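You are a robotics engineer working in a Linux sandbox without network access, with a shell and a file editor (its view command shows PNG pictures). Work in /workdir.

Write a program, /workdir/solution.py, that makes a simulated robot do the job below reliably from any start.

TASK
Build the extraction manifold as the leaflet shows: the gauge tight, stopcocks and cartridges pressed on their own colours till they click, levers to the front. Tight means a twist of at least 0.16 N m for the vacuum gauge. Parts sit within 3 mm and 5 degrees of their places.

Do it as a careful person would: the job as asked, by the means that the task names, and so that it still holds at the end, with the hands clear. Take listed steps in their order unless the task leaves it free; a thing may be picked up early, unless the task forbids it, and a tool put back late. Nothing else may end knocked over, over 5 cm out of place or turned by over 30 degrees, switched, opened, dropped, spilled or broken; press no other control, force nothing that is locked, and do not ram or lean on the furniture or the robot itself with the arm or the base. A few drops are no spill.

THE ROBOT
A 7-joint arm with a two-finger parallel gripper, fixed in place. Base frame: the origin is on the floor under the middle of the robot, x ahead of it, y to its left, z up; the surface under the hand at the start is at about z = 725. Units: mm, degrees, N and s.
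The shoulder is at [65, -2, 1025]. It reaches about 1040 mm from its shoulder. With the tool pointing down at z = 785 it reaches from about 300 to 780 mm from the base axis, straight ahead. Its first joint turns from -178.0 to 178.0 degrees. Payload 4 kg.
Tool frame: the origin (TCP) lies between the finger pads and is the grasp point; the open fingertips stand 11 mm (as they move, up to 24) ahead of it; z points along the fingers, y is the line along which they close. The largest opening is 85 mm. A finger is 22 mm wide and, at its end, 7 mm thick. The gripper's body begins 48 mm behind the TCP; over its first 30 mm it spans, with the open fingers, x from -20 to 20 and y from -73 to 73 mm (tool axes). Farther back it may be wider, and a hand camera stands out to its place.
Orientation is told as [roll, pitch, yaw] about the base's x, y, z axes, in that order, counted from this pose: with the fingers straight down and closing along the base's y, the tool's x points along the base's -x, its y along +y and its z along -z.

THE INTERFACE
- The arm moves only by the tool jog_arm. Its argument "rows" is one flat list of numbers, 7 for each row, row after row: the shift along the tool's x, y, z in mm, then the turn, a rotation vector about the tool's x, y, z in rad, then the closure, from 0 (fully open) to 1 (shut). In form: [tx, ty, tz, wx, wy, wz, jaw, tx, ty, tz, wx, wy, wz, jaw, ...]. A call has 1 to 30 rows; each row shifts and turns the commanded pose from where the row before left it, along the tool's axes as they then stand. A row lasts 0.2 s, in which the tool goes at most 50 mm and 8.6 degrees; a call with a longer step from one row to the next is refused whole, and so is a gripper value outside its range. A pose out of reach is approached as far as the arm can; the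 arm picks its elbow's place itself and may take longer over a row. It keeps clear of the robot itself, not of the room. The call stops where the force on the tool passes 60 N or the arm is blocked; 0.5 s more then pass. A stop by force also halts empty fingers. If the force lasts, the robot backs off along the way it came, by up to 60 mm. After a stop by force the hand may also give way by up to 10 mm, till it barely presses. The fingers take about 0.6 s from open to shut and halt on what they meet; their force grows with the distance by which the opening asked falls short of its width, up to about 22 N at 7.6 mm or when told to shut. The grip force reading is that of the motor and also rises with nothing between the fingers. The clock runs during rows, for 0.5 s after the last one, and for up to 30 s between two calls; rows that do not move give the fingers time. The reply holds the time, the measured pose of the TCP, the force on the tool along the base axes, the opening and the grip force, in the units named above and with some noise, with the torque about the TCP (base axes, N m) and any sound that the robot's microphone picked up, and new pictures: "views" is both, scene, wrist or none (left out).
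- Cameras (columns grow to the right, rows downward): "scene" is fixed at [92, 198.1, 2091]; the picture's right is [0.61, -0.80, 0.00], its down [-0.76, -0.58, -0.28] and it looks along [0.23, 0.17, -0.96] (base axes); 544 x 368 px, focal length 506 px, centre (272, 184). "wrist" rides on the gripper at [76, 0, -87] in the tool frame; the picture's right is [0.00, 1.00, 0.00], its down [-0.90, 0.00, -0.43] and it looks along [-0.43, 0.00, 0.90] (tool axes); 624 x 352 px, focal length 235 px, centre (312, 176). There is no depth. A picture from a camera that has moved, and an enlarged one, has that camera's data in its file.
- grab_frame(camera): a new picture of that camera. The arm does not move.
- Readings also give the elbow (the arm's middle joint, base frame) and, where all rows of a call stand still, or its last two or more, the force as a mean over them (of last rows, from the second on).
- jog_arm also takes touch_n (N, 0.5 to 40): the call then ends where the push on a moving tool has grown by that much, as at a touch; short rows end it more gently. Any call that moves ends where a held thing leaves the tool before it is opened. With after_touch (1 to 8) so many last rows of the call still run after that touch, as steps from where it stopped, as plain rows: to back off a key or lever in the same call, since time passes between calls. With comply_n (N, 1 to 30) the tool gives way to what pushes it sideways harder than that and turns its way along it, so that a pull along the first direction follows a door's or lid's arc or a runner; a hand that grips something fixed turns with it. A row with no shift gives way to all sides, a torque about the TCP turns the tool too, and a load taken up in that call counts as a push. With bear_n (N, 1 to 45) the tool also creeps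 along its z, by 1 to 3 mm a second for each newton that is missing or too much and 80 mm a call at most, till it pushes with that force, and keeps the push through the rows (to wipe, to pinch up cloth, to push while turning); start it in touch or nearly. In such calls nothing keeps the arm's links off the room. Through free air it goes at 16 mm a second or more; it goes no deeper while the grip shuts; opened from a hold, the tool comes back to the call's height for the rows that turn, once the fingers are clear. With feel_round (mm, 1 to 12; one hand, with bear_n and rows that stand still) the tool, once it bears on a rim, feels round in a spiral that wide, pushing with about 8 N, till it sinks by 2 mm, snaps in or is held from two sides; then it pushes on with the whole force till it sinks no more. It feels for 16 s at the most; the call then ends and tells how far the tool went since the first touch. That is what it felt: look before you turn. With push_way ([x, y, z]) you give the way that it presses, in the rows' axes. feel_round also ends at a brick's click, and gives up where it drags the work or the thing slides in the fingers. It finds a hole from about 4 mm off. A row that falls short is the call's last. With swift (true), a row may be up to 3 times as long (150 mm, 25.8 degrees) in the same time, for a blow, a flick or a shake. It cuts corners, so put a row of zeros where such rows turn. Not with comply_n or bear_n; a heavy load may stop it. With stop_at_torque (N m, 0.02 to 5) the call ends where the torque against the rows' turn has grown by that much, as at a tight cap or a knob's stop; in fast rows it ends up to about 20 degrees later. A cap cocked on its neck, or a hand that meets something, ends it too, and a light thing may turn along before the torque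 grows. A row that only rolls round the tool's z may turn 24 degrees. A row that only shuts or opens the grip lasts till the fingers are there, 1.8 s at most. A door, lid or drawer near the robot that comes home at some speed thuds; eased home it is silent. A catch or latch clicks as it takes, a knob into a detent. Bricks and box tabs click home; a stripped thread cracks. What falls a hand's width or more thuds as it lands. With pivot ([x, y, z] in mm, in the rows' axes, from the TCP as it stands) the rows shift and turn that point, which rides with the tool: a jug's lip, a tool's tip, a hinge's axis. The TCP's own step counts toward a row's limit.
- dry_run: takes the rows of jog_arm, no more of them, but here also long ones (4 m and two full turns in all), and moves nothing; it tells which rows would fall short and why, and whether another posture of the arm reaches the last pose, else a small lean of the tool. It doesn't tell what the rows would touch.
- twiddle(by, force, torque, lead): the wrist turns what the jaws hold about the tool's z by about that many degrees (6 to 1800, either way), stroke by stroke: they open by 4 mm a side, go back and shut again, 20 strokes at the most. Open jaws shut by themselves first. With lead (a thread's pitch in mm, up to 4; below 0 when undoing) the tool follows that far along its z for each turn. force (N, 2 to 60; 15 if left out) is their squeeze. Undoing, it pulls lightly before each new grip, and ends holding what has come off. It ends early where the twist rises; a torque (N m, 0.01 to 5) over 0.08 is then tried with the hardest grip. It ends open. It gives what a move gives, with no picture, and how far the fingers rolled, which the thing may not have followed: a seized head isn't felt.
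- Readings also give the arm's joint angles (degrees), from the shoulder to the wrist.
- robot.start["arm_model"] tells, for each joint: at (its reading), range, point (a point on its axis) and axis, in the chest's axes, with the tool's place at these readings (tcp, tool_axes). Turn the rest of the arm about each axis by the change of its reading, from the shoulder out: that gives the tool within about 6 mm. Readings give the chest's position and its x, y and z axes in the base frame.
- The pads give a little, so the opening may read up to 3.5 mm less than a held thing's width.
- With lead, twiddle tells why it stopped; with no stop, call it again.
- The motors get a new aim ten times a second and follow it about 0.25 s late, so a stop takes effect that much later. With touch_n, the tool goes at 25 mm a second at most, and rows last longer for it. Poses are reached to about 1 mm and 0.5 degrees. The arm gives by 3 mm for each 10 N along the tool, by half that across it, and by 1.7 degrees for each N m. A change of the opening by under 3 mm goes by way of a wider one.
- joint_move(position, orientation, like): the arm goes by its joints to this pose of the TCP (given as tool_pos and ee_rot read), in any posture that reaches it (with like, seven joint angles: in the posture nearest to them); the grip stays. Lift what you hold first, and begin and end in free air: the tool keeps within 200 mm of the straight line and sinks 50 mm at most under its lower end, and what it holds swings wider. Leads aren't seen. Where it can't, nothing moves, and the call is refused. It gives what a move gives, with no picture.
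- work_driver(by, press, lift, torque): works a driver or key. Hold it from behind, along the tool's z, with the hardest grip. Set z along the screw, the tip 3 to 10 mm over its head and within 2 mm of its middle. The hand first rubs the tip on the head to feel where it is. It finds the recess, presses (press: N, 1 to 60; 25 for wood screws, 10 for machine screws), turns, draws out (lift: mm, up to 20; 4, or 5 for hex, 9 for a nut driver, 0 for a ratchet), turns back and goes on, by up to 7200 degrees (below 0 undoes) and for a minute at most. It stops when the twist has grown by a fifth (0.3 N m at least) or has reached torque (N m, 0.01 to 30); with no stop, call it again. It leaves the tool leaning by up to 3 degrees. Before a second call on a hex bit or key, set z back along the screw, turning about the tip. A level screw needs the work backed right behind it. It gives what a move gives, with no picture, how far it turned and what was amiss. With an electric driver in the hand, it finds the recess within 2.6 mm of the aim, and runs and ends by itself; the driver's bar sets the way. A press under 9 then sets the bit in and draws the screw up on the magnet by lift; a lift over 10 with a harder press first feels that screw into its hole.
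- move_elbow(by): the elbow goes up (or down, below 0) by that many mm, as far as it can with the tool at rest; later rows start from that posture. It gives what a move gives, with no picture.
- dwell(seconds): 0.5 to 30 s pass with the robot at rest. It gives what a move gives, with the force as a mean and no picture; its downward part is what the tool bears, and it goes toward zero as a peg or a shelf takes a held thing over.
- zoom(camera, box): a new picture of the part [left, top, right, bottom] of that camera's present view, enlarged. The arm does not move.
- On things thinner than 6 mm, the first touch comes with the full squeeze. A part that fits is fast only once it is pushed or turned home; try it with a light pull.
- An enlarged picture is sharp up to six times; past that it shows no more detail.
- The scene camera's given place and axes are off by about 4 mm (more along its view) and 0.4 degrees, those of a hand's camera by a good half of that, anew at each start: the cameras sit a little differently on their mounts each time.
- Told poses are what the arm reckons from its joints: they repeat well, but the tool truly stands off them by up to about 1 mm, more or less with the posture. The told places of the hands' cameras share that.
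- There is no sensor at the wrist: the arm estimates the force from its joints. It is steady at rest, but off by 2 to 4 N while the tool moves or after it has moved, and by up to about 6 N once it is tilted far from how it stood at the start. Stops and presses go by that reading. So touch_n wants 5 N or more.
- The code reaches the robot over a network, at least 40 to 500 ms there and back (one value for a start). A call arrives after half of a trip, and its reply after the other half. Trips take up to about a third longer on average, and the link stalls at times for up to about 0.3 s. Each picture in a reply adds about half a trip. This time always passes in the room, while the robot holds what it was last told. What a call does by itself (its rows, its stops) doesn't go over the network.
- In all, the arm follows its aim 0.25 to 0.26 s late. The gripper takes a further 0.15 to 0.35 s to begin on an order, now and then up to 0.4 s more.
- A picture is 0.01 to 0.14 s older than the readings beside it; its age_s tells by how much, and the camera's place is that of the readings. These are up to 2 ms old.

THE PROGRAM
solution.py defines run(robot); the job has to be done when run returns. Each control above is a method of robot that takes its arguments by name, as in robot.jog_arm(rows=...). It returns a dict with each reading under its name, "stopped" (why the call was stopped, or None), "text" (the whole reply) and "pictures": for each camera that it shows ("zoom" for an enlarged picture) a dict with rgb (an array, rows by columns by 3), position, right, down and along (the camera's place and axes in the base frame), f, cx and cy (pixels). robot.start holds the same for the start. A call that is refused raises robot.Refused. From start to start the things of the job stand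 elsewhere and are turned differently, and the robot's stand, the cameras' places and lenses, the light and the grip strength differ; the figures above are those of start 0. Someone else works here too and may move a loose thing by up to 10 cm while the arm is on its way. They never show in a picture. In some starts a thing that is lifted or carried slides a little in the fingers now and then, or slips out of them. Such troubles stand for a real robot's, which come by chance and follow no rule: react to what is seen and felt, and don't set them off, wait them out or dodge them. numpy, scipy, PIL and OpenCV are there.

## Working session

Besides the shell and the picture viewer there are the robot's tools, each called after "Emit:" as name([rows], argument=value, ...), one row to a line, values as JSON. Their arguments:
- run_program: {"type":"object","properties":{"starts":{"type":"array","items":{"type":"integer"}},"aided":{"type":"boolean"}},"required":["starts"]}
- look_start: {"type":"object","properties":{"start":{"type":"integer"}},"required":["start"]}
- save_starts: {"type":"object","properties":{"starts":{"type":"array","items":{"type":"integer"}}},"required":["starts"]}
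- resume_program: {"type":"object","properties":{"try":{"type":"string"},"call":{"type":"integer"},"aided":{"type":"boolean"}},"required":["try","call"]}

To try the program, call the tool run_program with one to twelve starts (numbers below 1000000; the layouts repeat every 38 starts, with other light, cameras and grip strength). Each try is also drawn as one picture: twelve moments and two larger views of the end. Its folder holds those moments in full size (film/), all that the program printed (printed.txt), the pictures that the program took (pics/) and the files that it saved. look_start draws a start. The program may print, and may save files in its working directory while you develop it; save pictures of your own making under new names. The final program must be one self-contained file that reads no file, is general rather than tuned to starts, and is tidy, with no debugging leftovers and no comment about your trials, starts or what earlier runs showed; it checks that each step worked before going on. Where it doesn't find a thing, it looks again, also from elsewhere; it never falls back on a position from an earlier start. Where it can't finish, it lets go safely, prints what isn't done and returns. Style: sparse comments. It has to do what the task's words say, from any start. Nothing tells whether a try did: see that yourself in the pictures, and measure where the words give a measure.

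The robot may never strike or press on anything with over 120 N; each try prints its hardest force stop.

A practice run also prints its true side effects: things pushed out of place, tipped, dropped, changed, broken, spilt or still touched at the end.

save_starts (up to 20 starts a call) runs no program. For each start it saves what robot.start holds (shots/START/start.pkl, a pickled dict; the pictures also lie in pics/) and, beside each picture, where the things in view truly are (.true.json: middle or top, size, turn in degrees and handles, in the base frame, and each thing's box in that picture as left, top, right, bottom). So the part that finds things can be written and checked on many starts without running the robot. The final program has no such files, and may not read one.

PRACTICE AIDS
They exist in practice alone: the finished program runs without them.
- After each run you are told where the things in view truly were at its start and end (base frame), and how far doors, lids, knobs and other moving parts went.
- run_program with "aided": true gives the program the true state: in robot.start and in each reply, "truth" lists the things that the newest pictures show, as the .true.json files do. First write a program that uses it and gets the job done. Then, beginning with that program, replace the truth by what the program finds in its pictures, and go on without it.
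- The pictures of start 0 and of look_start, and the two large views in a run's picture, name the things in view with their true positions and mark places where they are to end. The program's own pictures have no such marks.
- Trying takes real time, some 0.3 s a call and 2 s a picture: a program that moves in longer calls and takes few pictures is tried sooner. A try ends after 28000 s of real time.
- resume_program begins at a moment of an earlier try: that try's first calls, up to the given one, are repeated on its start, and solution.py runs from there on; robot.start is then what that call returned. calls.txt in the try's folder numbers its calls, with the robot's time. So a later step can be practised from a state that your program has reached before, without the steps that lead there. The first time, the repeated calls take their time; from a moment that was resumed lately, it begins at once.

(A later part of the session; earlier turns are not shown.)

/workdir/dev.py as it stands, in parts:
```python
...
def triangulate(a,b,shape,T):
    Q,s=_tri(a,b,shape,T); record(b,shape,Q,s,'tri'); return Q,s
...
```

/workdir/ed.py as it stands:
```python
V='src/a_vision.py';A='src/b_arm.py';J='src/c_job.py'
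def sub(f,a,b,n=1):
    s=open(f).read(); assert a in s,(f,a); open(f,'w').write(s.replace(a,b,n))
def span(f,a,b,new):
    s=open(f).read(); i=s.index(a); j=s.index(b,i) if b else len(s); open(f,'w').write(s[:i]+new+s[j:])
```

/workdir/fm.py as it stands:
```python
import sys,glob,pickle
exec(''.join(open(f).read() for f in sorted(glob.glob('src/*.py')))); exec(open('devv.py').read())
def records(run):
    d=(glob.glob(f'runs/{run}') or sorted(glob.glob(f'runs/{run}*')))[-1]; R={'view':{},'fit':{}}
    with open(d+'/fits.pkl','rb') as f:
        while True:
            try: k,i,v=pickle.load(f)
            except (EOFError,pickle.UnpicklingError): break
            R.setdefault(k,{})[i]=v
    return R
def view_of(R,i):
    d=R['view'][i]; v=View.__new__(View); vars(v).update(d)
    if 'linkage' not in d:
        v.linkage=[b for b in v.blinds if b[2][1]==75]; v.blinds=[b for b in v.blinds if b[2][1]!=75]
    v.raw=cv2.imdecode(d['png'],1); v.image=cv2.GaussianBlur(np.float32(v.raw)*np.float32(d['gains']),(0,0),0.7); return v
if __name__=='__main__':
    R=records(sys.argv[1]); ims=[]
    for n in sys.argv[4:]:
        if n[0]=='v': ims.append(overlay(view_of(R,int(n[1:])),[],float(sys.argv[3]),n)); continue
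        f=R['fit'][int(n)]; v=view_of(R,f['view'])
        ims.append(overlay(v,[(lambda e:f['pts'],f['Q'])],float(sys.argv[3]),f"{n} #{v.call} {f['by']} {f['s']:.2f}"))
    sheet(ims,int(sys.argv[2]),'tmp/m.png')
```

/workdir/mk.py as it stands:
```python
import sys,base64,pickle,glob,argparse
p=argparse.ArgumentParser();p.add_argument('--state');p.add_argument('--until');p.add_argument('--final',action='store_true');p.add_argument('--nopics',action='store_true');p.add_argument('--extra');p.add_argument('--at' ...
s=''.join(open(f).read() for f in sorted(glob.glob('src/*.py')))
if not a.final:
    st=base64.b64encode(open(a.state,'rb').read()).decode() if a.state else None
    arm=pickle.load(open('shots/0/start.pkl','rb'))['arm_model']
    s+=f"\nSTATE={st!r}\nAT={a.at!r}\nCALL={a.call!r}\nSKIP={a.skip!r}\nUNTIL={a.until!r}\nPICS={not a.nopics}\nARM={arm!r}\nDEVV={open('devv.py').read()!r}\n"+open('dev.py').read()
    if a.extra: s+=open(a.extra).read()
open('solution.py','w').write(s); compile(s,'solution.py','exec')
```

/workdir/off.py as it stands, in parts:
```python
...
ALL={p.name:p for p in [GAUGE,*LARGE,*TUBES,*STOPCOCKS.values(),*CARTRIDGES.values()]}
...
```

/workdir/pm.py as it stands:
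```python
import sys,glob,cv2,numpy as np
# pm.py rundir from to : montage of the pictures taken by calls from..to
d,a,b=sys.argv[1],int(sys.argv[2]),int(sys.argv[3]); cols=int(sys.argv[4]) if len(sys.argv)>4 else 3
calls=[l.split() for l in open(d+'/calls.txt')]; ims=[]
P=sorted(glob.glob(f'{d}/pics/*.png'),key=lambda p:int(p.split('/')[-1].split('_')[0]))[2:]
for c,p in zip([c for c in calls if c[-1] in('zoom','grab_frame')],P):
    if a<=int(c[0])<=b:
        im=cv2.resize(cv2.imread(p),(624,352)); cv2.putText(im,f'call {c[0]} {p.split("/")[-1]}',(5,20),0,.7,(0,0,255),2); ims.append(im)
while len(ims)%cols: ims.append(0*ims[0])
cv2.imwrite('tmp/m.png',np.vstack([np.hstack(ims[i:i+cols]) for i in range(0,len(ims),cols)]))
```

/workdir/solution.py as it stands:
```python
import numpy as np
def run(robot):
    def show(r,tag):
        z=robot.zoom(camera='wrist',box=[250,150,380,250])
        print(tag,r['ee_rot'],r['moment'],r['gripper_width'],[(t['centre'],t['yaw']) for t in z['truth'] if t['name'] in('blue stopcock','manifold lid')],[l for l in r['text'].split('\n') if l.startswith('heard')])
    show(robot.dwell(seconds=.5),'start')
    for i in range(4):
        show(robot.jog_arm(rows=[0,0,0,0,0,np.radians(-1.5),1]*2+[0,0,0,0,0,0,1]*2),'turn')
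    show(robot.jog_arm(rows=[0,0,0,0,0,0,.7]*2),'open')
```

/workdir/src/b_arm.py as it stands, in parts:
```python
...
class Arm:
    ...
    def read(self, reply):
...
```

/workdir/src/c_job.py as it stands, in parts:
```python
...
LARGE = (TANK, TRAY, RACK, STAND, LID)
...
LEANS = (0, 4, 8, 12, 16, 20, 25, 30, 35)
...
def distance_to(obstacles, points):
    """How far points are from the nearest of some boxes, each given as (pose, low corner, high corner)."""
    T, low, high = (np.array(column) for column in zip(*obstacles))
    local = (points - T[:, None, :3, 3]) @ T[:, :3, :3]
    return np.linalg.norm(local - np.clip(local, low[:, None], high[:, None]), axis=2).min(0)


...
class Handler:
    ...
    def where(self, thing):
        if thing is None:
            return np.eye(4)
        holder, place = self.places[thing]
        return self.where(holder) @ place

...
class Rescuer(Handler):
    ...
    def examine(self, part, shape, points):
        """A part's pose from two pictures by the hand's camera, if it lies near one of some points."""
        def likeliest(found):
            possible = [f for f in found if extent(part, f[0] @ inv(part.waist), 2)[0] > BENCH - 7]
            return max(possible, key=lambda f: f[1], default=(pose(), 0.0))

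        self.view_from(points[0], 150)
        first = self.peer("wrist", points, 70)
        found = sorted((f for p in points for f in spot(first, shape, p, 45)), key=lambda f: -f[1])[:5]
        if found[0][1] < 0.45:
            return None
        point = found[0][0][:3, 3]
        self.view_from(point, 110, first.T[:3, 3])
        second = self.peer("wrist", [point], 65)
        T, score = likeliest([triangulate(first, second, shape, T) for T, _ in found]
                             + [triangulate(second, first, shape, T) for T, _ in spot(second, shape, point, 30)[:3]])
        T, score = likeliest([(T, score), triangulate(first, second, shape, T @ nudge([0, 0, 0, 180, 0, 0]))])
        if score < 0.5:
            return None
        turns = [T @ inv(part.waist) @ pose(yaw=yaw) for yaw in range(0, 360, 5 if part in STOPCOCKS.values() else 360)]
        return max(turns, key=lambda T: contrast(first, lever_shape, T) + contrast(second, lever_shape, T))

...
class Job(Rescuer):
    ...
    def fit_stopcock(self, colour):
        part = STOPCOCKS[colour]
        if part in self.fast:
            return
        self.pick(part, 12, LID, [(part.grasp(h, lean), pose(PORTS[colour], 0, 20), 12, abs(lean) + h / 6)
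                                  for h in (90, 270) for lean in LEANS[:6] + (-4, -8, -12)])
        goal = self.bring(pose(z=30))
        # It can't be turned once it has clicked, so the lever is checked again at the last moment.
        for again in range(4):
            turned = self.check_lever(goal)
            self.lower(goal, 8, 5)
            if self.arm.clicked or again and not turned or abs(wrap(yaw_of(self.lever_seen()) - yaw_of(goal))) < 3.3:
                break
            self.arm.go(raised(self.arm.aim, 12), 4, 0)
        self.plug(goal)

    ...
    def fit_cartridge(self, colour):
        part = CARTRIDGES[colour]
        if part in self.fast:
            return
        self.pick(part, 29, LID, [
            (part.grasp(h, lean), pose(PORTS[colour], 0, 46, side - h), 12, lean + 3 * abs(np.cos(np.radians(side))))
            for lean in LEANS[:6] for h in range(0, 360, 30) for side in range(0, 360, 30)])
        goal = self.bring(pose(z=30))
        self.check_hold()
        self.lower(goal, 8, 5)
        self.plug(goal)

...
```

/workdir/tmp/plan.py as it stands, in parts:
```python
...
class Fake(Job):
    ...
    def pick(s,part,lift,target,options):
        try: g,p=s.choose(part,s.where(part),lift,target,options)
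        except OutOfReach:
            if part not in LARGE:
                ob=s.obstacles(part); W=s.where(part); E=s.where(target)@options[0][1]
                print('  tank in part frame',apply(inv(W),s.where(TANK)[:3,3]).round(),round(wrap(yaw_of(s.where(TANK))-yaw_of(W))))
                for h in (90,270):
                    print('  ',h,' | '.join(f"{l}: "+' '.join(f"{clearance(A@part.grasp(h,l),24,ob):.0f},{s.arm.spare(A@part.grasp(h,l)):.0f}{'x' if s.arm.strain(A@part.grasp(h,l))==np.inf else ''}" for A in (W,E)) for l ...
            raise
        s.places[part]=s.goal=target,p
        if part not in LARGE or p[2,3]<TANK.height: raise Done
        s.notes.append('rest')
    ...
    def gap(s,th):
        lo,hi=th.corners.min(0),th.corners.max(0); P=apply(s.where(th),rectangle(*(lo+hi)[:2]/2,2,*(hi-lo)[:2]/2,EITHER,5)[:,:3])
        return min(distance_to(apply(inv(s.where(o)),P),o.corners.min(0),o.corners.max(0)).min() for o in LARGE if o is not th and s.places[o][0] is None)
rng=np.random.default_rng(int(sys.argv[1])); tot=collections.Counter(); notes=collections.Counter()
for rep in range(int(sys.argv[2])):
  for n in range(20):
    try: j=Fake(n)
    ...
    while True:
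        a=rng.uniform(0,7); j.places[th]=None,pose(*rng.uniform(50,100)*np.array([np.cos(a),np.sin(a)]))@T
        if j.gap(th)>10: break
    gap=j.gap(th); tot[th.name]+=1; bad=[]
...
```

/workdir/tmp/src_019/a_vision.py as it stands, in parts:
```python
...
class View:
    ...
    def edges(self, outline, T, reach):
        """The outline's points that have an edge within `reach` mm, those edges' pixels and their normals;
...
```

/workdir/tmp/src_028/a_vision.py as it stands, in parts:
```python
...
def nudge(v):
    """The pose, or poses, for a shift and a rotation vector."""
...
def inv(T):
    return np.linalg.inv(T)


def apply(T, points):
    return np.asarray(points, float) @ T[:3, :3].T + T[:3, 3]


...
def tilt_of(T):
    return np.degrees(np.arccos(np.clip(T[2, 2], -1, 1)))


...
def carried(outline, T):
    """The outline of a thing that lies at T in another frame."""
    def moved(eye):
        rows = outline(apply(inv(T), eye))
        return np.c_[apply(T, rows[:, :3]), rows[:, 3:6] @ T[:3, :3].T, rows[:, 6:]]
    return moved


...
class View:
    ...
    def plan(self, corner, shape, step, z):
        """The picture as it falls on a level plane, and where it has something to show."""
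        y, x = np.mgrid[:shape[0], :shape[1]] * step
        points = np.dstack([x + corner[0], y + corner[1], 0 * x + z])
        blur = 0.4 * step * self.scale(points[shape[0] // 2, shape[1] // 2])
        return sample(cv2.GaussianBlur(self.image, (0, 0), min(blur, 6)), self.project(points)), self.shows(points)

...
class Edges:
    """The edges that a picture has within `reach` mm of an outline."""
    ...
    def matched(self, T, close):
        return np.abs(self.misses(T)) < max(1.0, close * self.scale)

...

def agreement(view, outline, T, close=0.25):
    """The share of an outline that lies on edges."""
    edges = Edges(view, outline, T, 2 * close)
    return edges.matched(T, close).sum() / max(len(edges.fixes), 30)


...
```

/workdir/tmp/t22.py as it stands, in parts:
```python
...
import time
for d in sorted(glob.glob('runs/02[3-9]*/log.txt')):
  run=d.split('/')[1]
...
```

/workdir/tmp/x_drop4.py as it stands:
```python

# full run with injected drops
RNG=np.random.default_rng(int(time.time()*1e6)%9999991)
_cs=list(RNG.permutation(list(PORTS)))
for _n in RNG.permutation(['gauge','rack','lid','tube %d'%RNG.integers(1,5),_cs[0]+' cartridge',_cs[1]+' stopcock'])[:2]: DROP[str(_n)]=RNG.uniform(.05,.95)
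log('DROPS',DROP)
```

View /workdir/tmp/m.png

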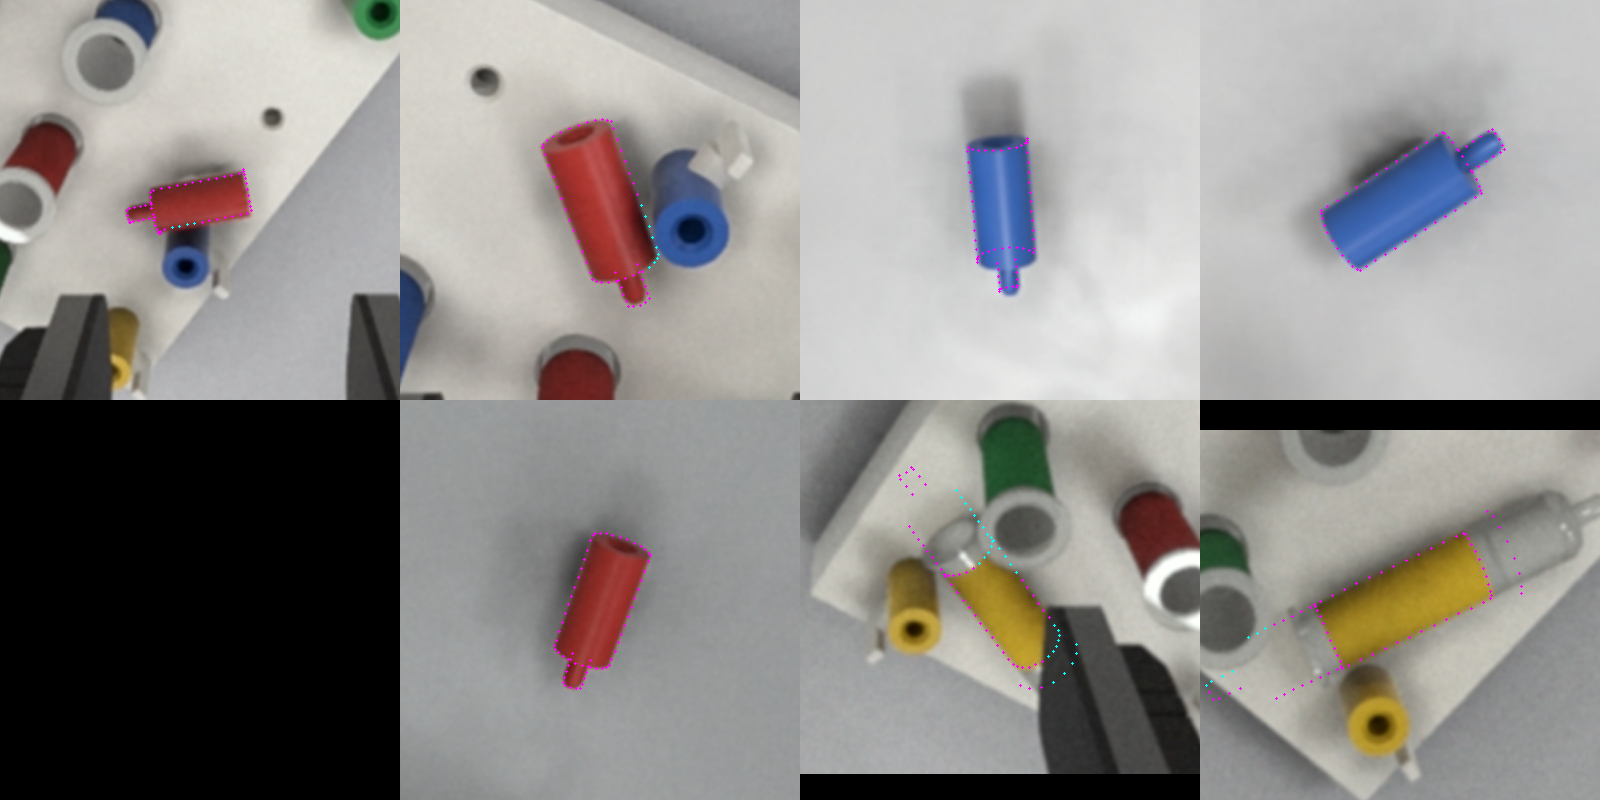

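```bash
cd /workdir && cat > tmp/t26.py <<'E'
from off import *
out=[]
for d in sorted(glob.glob('runs/02[3-9]*/log.txt')):
    run=d.split('/')[1]; L=open(d).read().split('\n'); R=None
    for i,l in enumerate(L):
        if l.startswith('FOUND') and 'err' in l:
            R=R or records(run); k=i-1; F=[]; part=ALL[l[6:l.index(' [')]]
            while L[k].startswith(('fit','LEVER')): F.append(L[k]); k-=1
            fs=[R['fit'][int(x.split()[0][3:])] for x in F if ' tri ' in x]
            if not fs: continue
            f=max(fs,key=lambda f:f['s']); a,b=view_of(R,f['view']-1),view_of(R,f['view']); shape=carried(part.shape,inv(part.waist))
            tr=[t for t in b.truth if t['name'].endswith(part.name.rstrip(' 1234'))]
            H=[triangulate(a,b,shape,f['Q'])]; H.append(triangulate(a,b,shape,H[0][0]@nudge([0,0,0,180,0,0]))); o=[]
            for T,s in H:
                c=apply(T@inv(part.waist),(0,0,part.height/2)); t=min(tr,key=lambda t:np.linalg.norm(t['centre']-c))
                o.append((round(np.linalg.norm(t['centre']-c)),round(s,2),sum(int(Edges(v,shape,T,1.5).matched(T,.6).sum()) for v in(a,b))))
            if o[1][1]>.7*o[0][1] or o[1][2]>.9*o[0][2]: print(run,part.name,round(tilt_of(H[0][0])),*[tuple(map(float,x)) for x in o])
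            out.append(o)
print(len(out))
E
./py tmp/t26.py
```

```text
023_start41 green cartridge 84 (11.0, 0.0, 29.0) (12.0, 0.0, 35.0)
023_start41 green cartridge 92 (11.0, 0.0, 24.0) (15.0, 0.0, 42.0)
023_start42 yellow cartridge 114 (18.0, 0.33, 73.0) (18.0, 0.36, 72.0)
023_start42 yellow cartridge 110 (8.0, 0.41, 98.0) (23.0, 0.77, 112.0)
023_start42 yellow cartridge 109 (9.0, 0.33, 83.0) (23.0, 0.73, 104.0)
023_start43 red cartridge 97 (16.0, 0.13, 59.0) (23.0, 0.73, 108.0)
023_start43 red cartridge 87 (11.0, 0.13, 56.0) (13.0, 0.16, 60.0)
023_start48 green cartridge 105 (12.0, 0.15, 49.0) (13.0, 0.33, 69.0)
023_start48 green cartridge 89 (7.0, 0.23, 74.0) (23.0, 0.76, 106.0)
023_start48 green cartridge 85 (10.0, 0.18, 60.0) (12.0, 0.18, 65.0)
024_start41 green cartridge 11 (8.0, 0.04, 56.0) (22.0, 0.64, 95.0)
024_start41 red stopcock 88 (10.0, 0.32, 67.0) (5.0, 0.82, 99.0)
024_start41 red stopcock 90 (5.0, 0.84, 114.0) (9.0, 0.65, 86.0)
024_start41 red stopcock 89 (5.0, 0.92, 120.0) (10.0, 0.69, 95.0)
024_start41 red stopcock 90 (5.0, 0.92, 120.0) (10.0, 0.69, 95.0)
024_start41 gauge 179 (1.0, 0.81, 136.0) (17.0, 0.72, 149.0)
024_start41 gauge 180 (1.0, 0.81, 132.0) (17.0, 0.74, 152.0)
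024_start42 yellow cartridge 87 (10.0, 0.31, 71.0) (13.0, 0.37, 70.0)
024_start42 yellow cartridge 108 (2.0, 0.71, 124.0) (23.0, 0.78, 110.0)
024_start42 blue stopcock 92 (5.0, 0.86, 118.0) (9.0, 0.62, 83.0)
024_start42 blue stopcock 91 (5.0, 0.89, 120.0) (10.0, 0.65, 92.0)
024_start42 gauge 118 (9.0, 0.49, 74.0) (11.0, 0.25, 73.0)
024_start42 gauge 56 (4.0, 0.34, 87.0) (14.0, 0.26, 56.0)
024_start43 green cartridge 36 (3.0, 0.47, 83.0) (24.0, 0.54, 83.0)
024_start43 red stopcock 91 (5.0, 0.91, 119.0) (10.0, 0.69, 90.0)
024_start43 red stopcock 89 (5.0, 0.94, 124.0) (10.0, 0.73, 98.0)
024_start48 red cartridge 106 (10.0, 0.32, 57.0) (14.0, 0.2, 64.0)
024_start48 red cartridge 107 (9.0, 0.28, 55.0) (14.0, 0.27, 61.0)
024_start50 green cartridge 112 (30.0, 0.23, 66.0) (5.0, 0.37, 89.0)
024_start52 red cartridge 91 (12.0, 0.23, 54.0) (12.0, 0.28, 72.0)
024_start52 red cartridge 104 (13.0, 0.17, 47.0) (12.0, 0.2, 66.0)
024_start52 red cartridge 95 (19.0, 0.0, 9.0) (25.0, 0.0, 11.0)
024_start52 gauge 0 (17.0, 0.42, 117.0) (1.0, 0.4, 106.0)
024_start52 gauge 178 (1.0, 0.76, 128.0) (17.0, 0.7, 149.0)
027_start77 green cartridge 4 (1.0, 0.81, 98.0) (25.0, 0.54, 90.0)
027_start77 red stopcock 91 (5.0, 0.65, 78.0) (9.0, 0.52, 68.0)
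027_start77 red stopcock 91 (4.0, 0.8, 89.0) (9.0, 0.66, 77.0)
027_start84 gauge 179 (2.0, 0.58, 128.0) (19.0, 0.61, 128.0)
027_start84 green stopcock 96 (4.0, 0.58, 87.0) (9.0, 0.51, 61.0)
027_start84 green stopcock 93 (4.0, 0.84, 108.0) (9.0, 0.6, 88.0)
027_start84 blue cartridge 88 (1.0, 0.77, 101.0) (23.0, 0.62, 70.0)
027_start84 red cartridge 5 (1.0, 0.81, 101.0) (22.0, 0.68, 103.0)
027_start86 yellow stopcock 179 (4.0, 0.62, 88.0) (10.0, 0.55, 87.0)
027_start86 green cartridge 89 (2.0, 0.7, 123.0) (24.0, 0.57, 88.0)
027_start86 green cartridge 89 (1.0, 0.89, 143.0) (23.0, 0.77, 106.0)
027_start86 blue stopcock 1 (9.0, 0.63, 89.0) (4.0, 0.57, 83.0)
027_start87 gauge 179 (0.0, 0.83, 123.0) (16.0, 0.68, 150.0)
027_start87 red stopcock 0 (10.0, 0.73, 107.0) (5.0, 0.67, 96.0)
027_start87 green cartridge 52 (4.0, 0.84, 136.0) (21.0, 0.71, 104.0)
027_start87 yellow stopcock 179 (4.0, 0.76, 93.0) (9.0, 0.74, 102.0)
027_start87 blue cartridge 90 (3.0, 0.54, 114.0) (22.0, 0.46, 83.0)
027_start89 green stopcock 92 (5.0, 0.8, 102.0) (9.0, 0.56, 72.0)
027_start89 green stopcock 96 (5.0, 0.82, 111.0) (9.0, 0.61, 80.0)
027_start89 blue stopcock 91 (5.0, 0.74, 89.0) (10.0, 0.52, 62.0)
027_start89 yellow cartridge 3 (1.0, 0.87, 96.0) (23.0, 0.66, 100.0)
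027_start91 red stopcock 92 (6.0, 0.04, 69.0) (12.0, 0.2, 52.0)
027_start91 green cartridge 5 (1.0, 0.75, 96.0) (24.0, 0.6, 99.0)
027_start91 yellow cartridge 93 (22.0, 0.65, 85.0) (2.0, 0.57, 101.0)
027_start91 tube 4 1 (1.0, 0.34, 75.0) (8.0, 0.53, 53.0)
107
```

```bash
cd /workdir && cat > tmp/e.py <<'E'
from ed import *
sub(J,"""        T, score = likeliest([(T, score), triangulate(first, second, shape, T @ nudge([0, 0, 0, 180, 0, 0]))])
""","""        ways_round = [(T, score), triangulate(first, second, shape, T @ nudge([0, 0, 0, 180, 0, 0]))]
        if 55 < tilt_of(T) < 125:
            ways_round = [max(ways_round, key=lambda f: matches(first, shape, f[0]) + matches(second, shape, f[0]))]
        T, score = likeliest(ways_round)
""")
sub(V,'''def agreement(''','''def matches(view, outline, T):
    """How many points of an outline lie near edges."""
    return Edges(view, outline, T, 1.5).matched(T, 0.6).sum()


def agreement(''')
sub('tmp/plan.py',"distance_to(apply(inv(s.where(o)),P),o.corners.min(0),o.corners.max(0))","distance_to([(s.where(o),o.corners.min(0),o.corners.max(0))],P)")
sub('tmp/plan.py',"for n in range(20):","for n in range(int(sys.argv[3]),int(sys.argv[4])):")
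E
./py tmp/e.py; python3 mk.py --extra tmp/x_drop4.py
```

```text
(no output)
```

Emit:
save_starts(starts=[20,21,22,23,24,25,26,27,28])

```text
shots/20: start.pkl, pics/000_scene.true.json, pics/000_wrist.true.json
shots/21: start.pkl, pics/000_scene.true.json, pics/000_wrist.true.json
shots/22: start.pkl, pics/000_scene.true.json, pics/000_wrist.true.json
shots/23: start.pkl, pics/000_scene.true.json, pics/000_wrist.true.json
shots/24: start.pkl, pics/000_scene.true.json, pics/000_wrist.true.json
shots/25: start.pkl, pics/000_scene.true.json, pics/000_wrist.true.json
shots/26: start.pkl, pics/000_scene.true.json, pics/000_wrist.true.json
shots/27: start.pkl, pics/000_scene.true.json, pics/000_wrist.true.json
shots/28: start.pkl, pics/000_scene.true.json, pics/000_wrist.true.json
```

```bash
cd /workdir && timeout 560 ./py tmp/plan.py 5 3 0 29 2>&1 | cut -c1-220 | tail -30
```

```text
   drag lid 65 0 [122. 861.] -75
23 lid gap 30 far 651 [] ['DRAGHIT']
  tank in part frame [-405.  -98.  -19.] 3
   90 -30: 47,-191x 20,213 | -12: 40,-111x 15,188 | 0: 29,-57x 11,147 | 20: 13,31 6,71 | 35: -0,88 -0,15 37 -130
   270 -30: 4,71 2,34 | -12: 19,-3x 9,102 | 0: 29,-57x 11,147 | 20: 47,-148x 17,213 | 35: 46,-213x 21,202 -143 50
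  tank in part frame [-405.  -98.  -19.] 3
   90 -30: 47,-191x 20,213 | -12: 40,-111x 15,188 | 0: 29,-57x 11,147 | 20: 13,31 6,71 | 35: -0,88 -0,15 37 -130
   270 -30: 4,71 2,34 | -12: 19,-3x 9,102 | 0: 29,-57x 11,147 | 20: 47,-148x 17,213 | 35: 46,-213x 21,202 -143 50
  tank in part frame [-405.  -98.  -19.] 3
   90 -30: 47,-191x 20,213 | -12: 40,-111x 15,188 | 0: 29,-57x 11,147 | 20: 13,31 6,71 | 35: -0,88 -0,15 37 -130
   270 -30: 4,71 2,34 | -12: 19,-3x 9,102 | 0: 29,-57x 11,147 | 20: 47,-148x 17,213 | 35: 46,-213x 21,202 -143 50
  tank in part frame [-403.  238.  -20.] -27
   90 -30: 1,-76x 27,7 | -12: 11,-40x 25,108 | 0: 18,-21x 24,171 | 20: 34,1 26,174 | 35: 46,6 26,92x 75 12
   270 -30: 42,6 26,119 | -12: 27,-6x 25,218 | 0: 18,-21x 24,171 | 20: 6,-55x 26,68 | 35: -1,-86x 27,-56x -105 -168
5 fittings stand gap 153 far 744 ['green stopcock:it is out'] []
   drag lid -65 0 [188. 800.] 35
19 tank gap 40 far 666 [] ['drag', 'DRAGHIT', 'rest']
  tank in part frame [-272. -237.  -19.] 53
   90 -30: 47,-239x 10,133 | -12: 40,-144x 10,79 | 0: 29,-77x 9,37 | 20: 13,36 8,-38x | 35: -0,115 4,-93x 6 -130
   270 -30: 4,89 6,-75x | -12: 19,-9x 9,-8x | 0: 29,-77x 9,37 | 20: 47,-187x 10,105 | 35: 46,-263x 9,145 -174 50
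  tank in part frame [-272. -237.  -19.] 53
   90 -30: 47,-239x 10,133 | -12: 40,-144x 10,79 | 0: 29,-77x 9,37 | 20: 13,36 8,-38x | 35: -0,115 4,-93x 6 -130
   270 -30: 4,89 6,-75x | -12: 19,-9x 9,-8x | 0: 29,-77x 9,37 | 20: 47,-187x 10,105 | 35: 46,-263x 9,145 -174 50
  tank in part frame [-272. -237.  -19.] 53
   90 -30: 47,-239x 6,157 | -12: 40,-144x 9,88 | 0: 29,-77x 9,37 | 20: 13,36 10,-50x | 35: -0,115 8,-112x 6 -140
   270 -30: 4,89 9,-92x | -12: 19,-9x 10,-15x | 0: 29,-77x 9,37 | 20: 47,-187x 8,120 | 35: 46,-263x 4,173 -174 40
  tank in part frame [-272. -237.  -19.] 53
   90 -30: 47,-239x 2,193 | -12: 40,-144x 9,101 | 0: 29,-77x 11,37 | 20: 13,36 17,-67x | 35: -0,115 20,-139x 6 -160
   270 -30: 4,89 19,-116x | -12: 19,-9x 15,-26x | 0: 29,-77x 11,37 | 20: 47,-187x 6,143 | 35: 46,-263x -0,216 -174 20
Counter({'lid': 28, 'tank': 26, 'rack': 14, 'tube stand': 10, 'fittings stand': 9}) Counter({'drag': 18, 'gap20': 12, 'rest': 11, 'gap10': 6, 'gap30': 6, 'gap40': 4, 'DRAGHIT': 3, 'gap50': 1})
```

```bash
cd /workdir && cat > tmp/e.py <<'E'
from ed import *
sub(J,"for lean in LEANS[:6] + (-4, -8, -12)])","for lean in LEANS[:8] + (-4, -8, -12, -16, -20)])")
sub(J,"for lean in LEANS[:6] for h in range(0, 360, 30)","for lean in LEANS[:8] for h in range(0, 360, 30)")
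sub('tmp/plan.py',"            if part not in LARGE:\n                ob=","            if 0:\n                ob=")
sub('tmp/plan.py',"rng.uniform(50,100)","(rep>0)*rng.uniform(50,100)")
sub('tmp/plan.py',"if j.gap(th)>10: break","if j.gap(th)>10 or not rep: break")
E
./py tmp/e.py; python3 mk.py --extra tmp/x_drop4.py; (timeout 1500 ./py tmp/plan.py 5 6 0 29 > tmp/plan.out 2>&1 &)
```

```text
(no output)
```

Emit:
run_program(starts=[59,64,95,61,63,66], aided=true)

```text
start 59: the program ran to its end; ended at 495 s after 300 calls; force stops 0; side effects: none; picture: runs/032_start59/film.png
truly, at the start (base frame, mm): vacuum tank middle [479.0, 453.0, 771.0], turned -6.0 degrees; grey tube rack middle [272.0, 533.0, 760.0], turned -134.0 degrees; collection tube middle [129.0, 686.0, 763.0], turned -33.0 degrees; collection tube middle [164.0, 663.0, 763.0], turned -33.0 degrees; collection tube middle [199.0, 640.0, 763.0], turned -33.0 degrees; collection tube middle [235.0, 617.0, 763.0], turned -33.0 degrees; manifold lid middle [249.0, 853.0, 739.0], turned 13.0 degrees; red stopcock middle [649.0, 241.0, 762.0], turned -44.0 degrees; red cartridge middle [672.0, 305.0, 763.0], turned -59.0 degrees; yellow stopcock middle [605.0, 316.0, 762.0], turned -79.0 degrees; yellow cartridge middle [715.0, 233.0, 763.0], turned -59.0 degrees; green stopcock middle [671.0, 204.0, 762.0], turned -29.0 degrees; green cartridge middle [651.0, 341.0, 763.0], turned -59.0 degrees; blue stopcock middle [627.0, 279.0, 762.0], turned -69.0 degrees; blue cartridge middle [694.0, 269.0, 763.0], turned -59.0 degrees; vacuum gauge middle [730.0, 315.0, 760.0], turned -59.0 degrees
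truly, at the end (base frame, mm): vacuum tank middle [479.0, 453.0, 771.0], turned -6.0 degrees; grey tube rack middle [272.0, 533.0, 760.0], turned -134.0 degrees; collection tube middle [129.0, 686.0, 763.0], turned -33.0 degrees; collection tube middle [164.0, 663.0, 763.0], turned -33.0 degrees; collection tube middle [199.0, 640.0, 763.0], turned -33.0 degrees; collection tube middle [235.0, 617.0, 763.0], turned -33.0 degrees; manifold lid middle [249.0, 853.0, 739.0], turned 13.0 degrees; red stopcock middle [649.0, 241.0, 762.0], turned -44.0 degrees; red cartridge middle [672.0, 305.0, 763.0], turned -59.0 degrees; yellow stopcock middle [605.0, 316.0, 762.0], turned -79.0 degrees; yellow cartridge middle [715.0, 233.0, 763.0], turned -59.0 degrees; green stopcock middle [671.0, 204.0, 762.0], turned -29.0 degrees; green cartridge middle [651.0, 341.0, 763.0], turned -59.0 degrees; blue stopcock middle [627.0, 279.0, 762.0], turned -69.0 degrees; blue cartridge middle [694.0, 269.0, 763.0], turned -59.0 degrees; vacuum gauge middle [730.0, 315.0, 760.0], turned -59.0 degrees
finding the things: not found: rack
finding the things: not found: fittings stand, rack
finding the things: not found: rack
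finding the things: not found: rack
finding the things: not found: rack
Not done: finding the things, reading the colours, gauge, rack, tube 1, tube 2, tube 3, tube 4, lid, red stopcock, yellow stopcock, green stopcock, blue stopcock, red cartridge, yellow cartridge, green cartridge, blue cartridge

start 64: the program ran to its end; ended at 617 s after 339 calls; force stops 0; side effects: none; picture: runs/032_start64/film.png
truly, at the start (base frame, mm): vacuum tank middle [373.0, 423.0, 771.0], turned -147.0 degrees; grey tube rack middle [59.0, 541.0, 760.0], turned 136.0 degrees; collection tube middle [94.0, 663.0, 763.0], turned -48.0 degrees; collection tube middle [122.0, 631.0, 763.0], turned -48.0 degrees; collection tube middle [150.0, 600.0, 763.0], turned -48.0 degrees; collection tube middle [178.0, 569.0, 763.0], turned -48.0 degrees; manifold lid middle [226.0, 737.0, 739.0], turned -110.0 degrees; red stopcock middle [564.0, 289.0, 762.0], turned -24.0 degrees; red cartridge middle [563.0, 357.0, 763.0], turned -39.0 degrees; yellow stopcock middle [496.0, 344.0, 762.0], turned -59.0 degrees; yellow cartridge middle [629.0, 305.0, 763.0], turned -39.0 degrees; green stopcock middle [598.0, 263.0, 762.0], turned -9.0 degrees; green cartridge middle [531.0, 384.0, 763.0], turned -39.0 degrees; blue stopcock middle [530.0, 317.0, 762.0], turned -49.0 degrees; blue cartridge middle [596.0, 331.0, 763.0], turned -39.0 degrees; vacuum gauge middle [614.0, 386.0, 760.0], turned -39.0 degrees
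truly, at the end (base frame, mm): vacuum tank middle [373.0, 423.0, 771.0], turned -147.0 degrees; grey tube rack middle [401.0, 441.0, 773.0], turned 33.0 degrees; collection tube middle [348.0, 406.0, 775.0], turned -87.0 degrees; collection tube middle [384.0, 429.0, 775.0], turned -87.0 degrees; collection tube middle [419.0, 452.0, 775.0], turned -72.0 degrees; collection tube middle [454.0, 475.0, 775.0], turned -72.0 degrees; manifold lid middle [483.0, 382.0, 757.0], turned -130.0 degrees; red stopcock middle [564.0, 289.0, 762.0], turned -24.0 degrees; red cartridge middle [564.0, 357.0, 763.0], turned -39.0 degrees; yellow cartridge middle [629.0, 304.0, 763.0], turned -39.0 degrees; green stopcock middle [598.0, 262.0, 762.0], turned -9.0 degrees; green cartridge middle [533.0, 383.0, 763.0], turned -39.0 degrees; blue stopcock middle [530.0, 317.0, 762.0], turned -49.0 degrees; blue cartridge middle [596.0, 331.0, 763.0], turned -39.0 degrees; vacuum gauge middle [278.0, 361.0, 774.0], turned 79.0 degrees; white tube stand middle [136.0, 616.0, 738.0], turned -48.0 degrees
rack: it slipped out of the fingers
lid: it slipped out of the fingers
lid: not found: lid
lid: not found: lid
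lid: not found: lid
lid: not found: lid
Not done: lid, red stopcock, yellow stopcock, green stopcock, blue stopcock, red cartridge, yellow cartridge, green cartridge, blue cartridge

start 95: the program ran to its end; ended at 1266 s after 597 calls; force stops 0; side effects: none; picture: runs/032_start95/film.png
truly, at the start (base frame, mm): vacuum tank middle [349.0, 537.0, 771.0], turned 175.0 degrees; grey tube rack middle [28.0, 636.0, 760.0], turned -41.0 degrees; collection tube middle [61.0, 763.0, 763.0], turned -51.0 degrees; collection tube middle [88.0, 730.0, 763.0], turned -51.0 degrees; collection tube middle [114.0, 697.0, 763.0], turned -51.0 degrees; collection tube middle [140.0, 665.0, 763.0], turned -51.0 degrees; manifold lid middle [179.0, 859.0, 739.0], turned 0.0 degrees; red stopcock middle [555.0, 223.0, 762.0], turned -37.0 degrees; red cartridge middle [569.0, 290.0, 763.0], turned -52.0 degrees; yellow stopcock middle [501.0, 292.0, 762.0], turned -72.0 degrees; yellow cartridge middle [621.0, 224.0, 763.0], turned -52.0 degrees; green stopcock middle [581.0, 190.0, 762.0], turned -22.0 degrees; green cartridge middle [544.0, 323.0, 763.0], turned -52.0 degrees; blue stopcock middle [527.0, 258.0, 762.0], turned -62.0 degrees; blue cartridge middle [595.0, 257.0, 763.0], turned -52.0 degrees; vacuum gauge middle [625.0, 307.0, 760.0], turned -52.0 degrees
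truly, at the end (base frame, mm): vacuum tank middle [349.0, 537.0, 771.0], turned 175.0 degrees; grey tube rack middle [381.0, 535.0, 773.0], turned -5.0 degrees; manifold lid middle [382.0, 534.0, 826.0], turned 175.0 degrees; red stopcock middle [445.0, 533.0, 849.0], turned 175.0 degrees; red cartridge middle [445.0, 528.0, 893.0], turned -31.0 degrees; yellow stopcock middle [403.0, 537.0, 849.0], turned 175.0 degrees; yellow cartridge middle [403.0, 532.0, 893.0], turned 118.0 degrees; green stopcock middle [361.0, 541.0, 849.0], turned 174.0 degrees; green cartridge middle [361.0, 536.0, 893.0], turned -31.0 degrees; blue stopcock middle [320.0, 545.0, 849.0], turned 175.0 degrees; blue cartridge middle [319.0, 540.0, 893.0], turned -5.0 degrees; vacuum gauge middle [236.0, 547.0, 774.0], turned 92.0 degrees; white tube stand middle [100.0, 713.0, 738.0], turned -52.0 degrees; leaflet middle [624.0, 742.0, 858.0], turned -52.0 degrees; white fittings stand middle [585.0, 275.0, 739.0], turned -52.0 degrees
blue stopcock: it slipped out of the fingers
yellow cartridge: it slipped out of the fingers
The manifold is built.

start 61: the program ran to its end; ended at 924 s after 566 calls; force stops 0; side effects: none; picture: runs/032_start61/film.png
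truly, at the start (base frame, mm): vacuum tank middle [446.0, 532.0, 771.0], turned -23.0 degrees; grey tube rack middle [234.0, 492.0, 760.0], turned -26.0 degrees; collection tube middle [121.0, 747.0, 763.0], turned -55.0 degrees; collection tube middle [144.0, 712.0, 763.0], turned -55.0 degrees; collection tube middle [168.0, 678.0, 763.0], turned -55.0 degrees; collection tube middle [192.0, 643.0, 763.0], turned -55.0 degrees; manifold lid middle [229.0, 831.0, 739.0], turned -57.0 degrees; red stopcock middle [558.0, 252.0, 762.0], turned -27.0 degrees; red cartridge middle [562.0, 320.0, 763.0], turned -42.0 degrees; yellow stopcock middle [494.0, 311.0, 762.0], turned -62.0 degrees; yellow cartridge middle [624.0, 264.0, 763.0], turned -42.0 degrees; green stopcock middle [591.0, 224.0, 762.0], turned -12.0 degrees; green cartridge middle [531.0, 349.0, 763.0], turned -42.0 degrees; blue stopcock middle [526.0, 282.0, 762.0], turned -52.0 degrees; blue cartridge middle [593.0, 292.0, 763.0], turned -42.0 degrees; vacuum gauge middle [614.0, 346.0, 760.0], turned -42.0 degrees
truly, at the end (base frame, mm): vacuum tank middle [446.0, 532.0, 771.0], turned -23.0 degrees; grey tube rack middle [417.0, 546.0, 773.0], turned -23.0 degrees; manifold lid middle [416.0, 545.0, 826.0], turned -23.0 degrees; red stopcock middle [356.0, 566.0, 849.0], turned -25.0 degrees; red cartridge middle [358.0, 570.0, 893.0], turned -23.0 degrees; yellow stopcock middle [395.0, 549.0, 849.0], turned -23.0 degrees; yellow cartridge middle [397.0, 553.0, 893.0], turned -23.0 degrees; green stopcock middle [433.0, 532.0, 849.0], turned -24.0 degrees; green cartridge middle [435.0, 537.0, 893.0], turned -23.0 degrees; blue stopcock middle [472.0, 516.0, 849.0], turned -24.0 degrees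; blue cartridge middle [474.0, 520.0, 893.0], turned 2.0 degrees; vacuum gauge middle [550.0, 488.0, 774.0], turned 65.0 degrees; leaflet middle [631.0, 678.0, 858.0], turned -41.0 degrees; white fittings stand middle [580.0, 309.0, 739.0], turned -42.0 degrees; white tube stand middle [163.0, 691.0, 738.0], turned -55.0 degrees
rack: it slipped out of the fingers
tube 3: it slipped out of the fingers
lid: it slipped out of the fingers
The manifold is built.

start 63: the program ran to its end; ended at 1018 s after 522 calls; force stops 0; side effects: none; picture: runs/032_start63/film.png
truly, at the start (base frame, mm): vacuum tank middle [336.0, 402.0, 771.0], turned 120.0 degrees; grey tube rack middle [76.0, 538.0, 760.0], turned -61.0 degrees; collection tube middle [124.0, 660.0, 763.0], turned -50.0 degrees; collection tube middle [151.0, 628.0, 763.0], turned -50.0 degrees; collection tube middle [178.0, 596.0, 763.0], turned -50.0 degrees; collection tube middle [206.0, 564.0, 763.0], turned -50.0 degrees; manifold lid middle [234.0, 702.0, 739.0], turned 147.0 degrees; red stopcock middle [573.0, 215.0, 762.0], turned -57.0 degrees; red cartridge middle [609.0, 272.0, 763.0], turned -72.0 degrees; yellow stopcock middle [546.0, 297.0, 762.0], turned -92.0 degrees; yellow cartridge middle [636.0, 192.0, 763.0], turned -72.0 degrees; green stopcock middle [587.0, 174.0, 762.0], turned -42.0 degrees; green cartridge middle [596.0, 312.0, 763.0], turned -72.0 degrees; blue stopcock middle [559.0, 256.0, 762.0], turned -82.0 degrees; blue cartridge middle [622.0, 232.0, 763.0], turned -72.0 degrees; vacuum gauge middle [667.0, 269.0, 760.0], turned -72.0 degrees
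truly, at the end (base frame, mm): vacuum tank middle [336.0, 402.0, 771.0], turned 120.0 degrees; grey tube rack middle [352.0, 375.0, 773.0], turned -60.0 degrees; manifold lid middle [352.0, 374.0, 826.0], turned 120.0 degrees; red stopcock middle [387.0, 321.0, 849.0], turned 120.0 degrees; red cartridge middle [383.0, 319.0, 893.0], turned -60.0 degrees; yellow stopcock middle [366.0, 358.0, 849.0], turned 121.0 degrees; yellow cartridge middle [362.0, 355.0, 893.0], turned -31.0 degrees; green stopcock middle [345.0, 394.0, 849.0], turned 119.0 degrees; green cartridge middle [341.0, 392.0, 893.0], turned -60.0 degrees; blue stopcock middle [324.0, 430.0, 849.0], turned 119.0 degrees; blue cartridge middle [320.0, 428.0, 893.0], turned 40.0 degrees; vacuum gauge middle [279.0, 500.0, 774.0], turned 85.0 degrees; white tube stand middle [165.0, 612.0, 738.0], turned -50.0 degrees; leaflet middle [510.0, 718.0, 858.0], turned -54.0 degrees; white fittings stand middle [620.0, 253.0, 739.0], turned -72.0 degrees
rack: it slipped out of the fingers
blue cartridge: it slipped out of the fingers
The manifold is built.

start 66: the program ran to its end; ended at 409 s after 209 calls; force stops 0; side effects: none; picture: runs/032_start66/film.png
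truly, at the start (base frame, mm): vacuum tank middle [394.0, 384.0, 771.0], turned -132.0 degrees; grey tube rack middle [18.0, 527.0, 760.0], turned -48.0 degrees; collection tube middle [55.0, 618.0, 763.0], turned -44.0 degrees; collection tube middle [85.0, 588.0, 763.0], turned -44.0 degrees; collection tube middle [115.0, 559.0, 763.0], turned -44.0 degrees; collection tube middle [146.0, 530.0, 763.0], turned -44.0 degrees; manifold lid middle [236.0, 651.0, 739.0], turned -75.0 degrees; red stopcock middle [500.0, 222.0, 762.0], turned -41.0 degrees; red cartridge middle [519.0, 287.0, 763.0], turned -56.0 degrees; yellow stopcock middle [451.0, 294.0, 762.0], turned -76.0 degrees; yellow cartridge middle [566.0, 218.0, 763.0], turned -56.0 degrees; green stopcock middle [525.0, 187.0, 762.0], turned -26.0 degrees; green cartridge middle [496.0, 322.0, 763.0], turned -56.0 degrees; blue stopcock middle [475.0, 258.0, 762.0], turned -66.0 degrees; blue cartridge middle [543.0, 253.0, 763.0], turned -56.0 degrees; vacuum gauge middle [576.0, 300.0, 760.0], turned -56.0 degrees
truly, at the end (base frame, mm): vacuum tank middle [393.0, 383.0, 771.0], turned -132.0 degrees; grey tube rack middle [307.0, 506.0, 744.0], turned 174.0 degrees; collection tube middle [55.0, 618.0, 763.0], turned -44.0 degrees; collection tube middle [85.0, 588.0, 763.0], turned -44.0 degrees; collection tube middle [115.0, 559.0, 763.0], turned -44.0 degrees; collection tube middle [146.0, 530.0, 763.0], turned -44.0 degrees; manifold lid middle [236.0, 651.0, 739.0], turned -75.0 degrees; red stopcock middle [500.0, 222.0, 762.0], turned -41.0 degrees; red cartridge middle [519.0, 287.0, 763.0], turned -56.0 degrees; yellow stopcock middle [451.0, 294.0, 762.0], turned -76.0 degrees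; yellow cartridge middle [566.0, 218.0, 763.0], turned -56.0 degrees; green stopcock middle [525.0, 187.0, 762.0], turned -26.0 degrees; green cartridge middle [495.0, 322.0, 763.0], turned -56.0 degrees; blue stopcock middle [475.0, 258.0, 762.0], turned -66.0 degrees; blue cartridge middle [543.0, 253.0, 763.0], turned -56.0 degrees; vacuum gauge middle [317.0, 300.0, 774.0], turned 69.0 degrees
rack: it slipped out of the fingers
rack: not found: rack
rack: not found: rack
rack: not found: rack
rack: not found: rack
Not done: rack, tube 1, tube 2, tube 3, tube 4, lid, red stopcock, yellow stopcock, green stopcock, blue stopcock, red cartridge, yellow cartridge, green cartridge, blue cartridge
```

```bash
cd /workdir && cat tmp/plan.out | cut -c1-200; grep -E "^fit.* (rack|tray) " runs/032_start59/log.txt | head -21 | awk '{printf "%s %s %s %s %s %s %s %s\n",$1,$2,$4,$(NF-5),$(NF-4),$(NF-3),$(NF-2),$(NF-1)}' | paste - - - | cut -c1-170; python3 pm.py runs/032_start59 1 10
```

```text
   drag lid -65 0 [188. 800.] 35
19 tank gap 87 far 624 [] ['drag', 'DRAGHIT']
9 tank gap 28 far 711 ['red stopcock:it is out', 'yellow stopcock:it is out'] ['rest']
   drag lid -65 0 [188. 800.] 35
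19 tank gap 85 far 578 [] ['drag', 'DRAGHIT']
20 lid gap 91 far 924 ['lid:nodrag'] []
   drag lid -65 0 [188. 800.] 35
19 tank gap 80 far 626 [] ['drag', 'DRAGHIT']
9 tank gap 103 far 723 ['rack:it stays '] ['rest', 'rest', 'rest', 'rest', 'rest', 'rest', 'rest', 'rest']
   drag lid -65 0 [715. 471.] -4
17 tube stand gap 32 far 758 [] ['drag', 'DRAGHIT']
   drag lid -65 0 [188. 800.] 35
19 tank gap 63 far 562 [] ['drag', 'DRAGHIT']
   drag lid -65 0 [188. 800.] 35
19 tank gap 15 far 639 [] ['drag', 'DRAGHIT']
   drag lid 65 0 [672. 474.] -92
17 tube stand gap 30 far 706 [] ['drag', 'drag', 'DRAGHIT']
   drag lid -65 0 [188. 800.] 35
19 fittings stand gap 148 far 526 [] ['drag', 'DRAGHIT']
Counter({'tank': 76, 'lid': 42, 'rack': 21, 'tube stand': 18, 'fittings stand': 17}) Counter({'drag': 36, 'rest': 17, 'gap20': 12, 'DRAGHIT': 8, 'gap10': 6, 'gap30': 6, 'gap40': 4, 'gap50': 1})
fit4 tray s0.35 [50.1 328.5 730.9 44.6 0.	fit5 tray s0.30 [52.8 332.7 723.9 -135.3 0.	fit6 tray s0.36 [49.3 328.6 731.6 44.6 0.
fit9 rack s0.20 [146. 654.3 723.8 147.5 0.	fit10 rack s0.17 [108.9 677.3 724. 147.7 0.	fit11 rack s0.21 [180.6 632.7 723.7 -31.8 0.
fit21 tray s0.43 [51.3 328.2 730.1 44.7 0.	fit22 tray s0.35 [55.4 332.3 721.8 -135.3 0.	fit23 tray s0.39 [60.5 326.5 722.4 44.8 0.
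fit26 rack s0.17 [146.3 654.4 723.5 -32.4 0.	fit27 rack s0.17 [109.9 676.9 724.4 -32.7 0.	fit28 rack s0.22 [178.3 632.4 725.2 -32.2 0.
fit35 tray s0.41 [56.5 327.2 725.7 44.8 0.	fit36 tray s0.37 [50.5 333.1 725.9 -135.4 0.	fit37 tray s0.38 [53.9 327.9 727.6 44.6 0.
fit40 rack s0.18 [149.2 655.3 720.1 -32.6 0.	fit41 rack s0.16 [112.1 677.2 722.4 147.7 0.	fit42 rack s0.19 [177.3 632.4 726.2 -30.6 0.
fit46 tray s0.40 [56.8 327.2 725.4 44.7 0.	fit47 tray s0.33 [51.7 333. 724.8 -135.4 0.	fit48 tray s0.41 [51.6 328.1 729.8 44.7 0.
```

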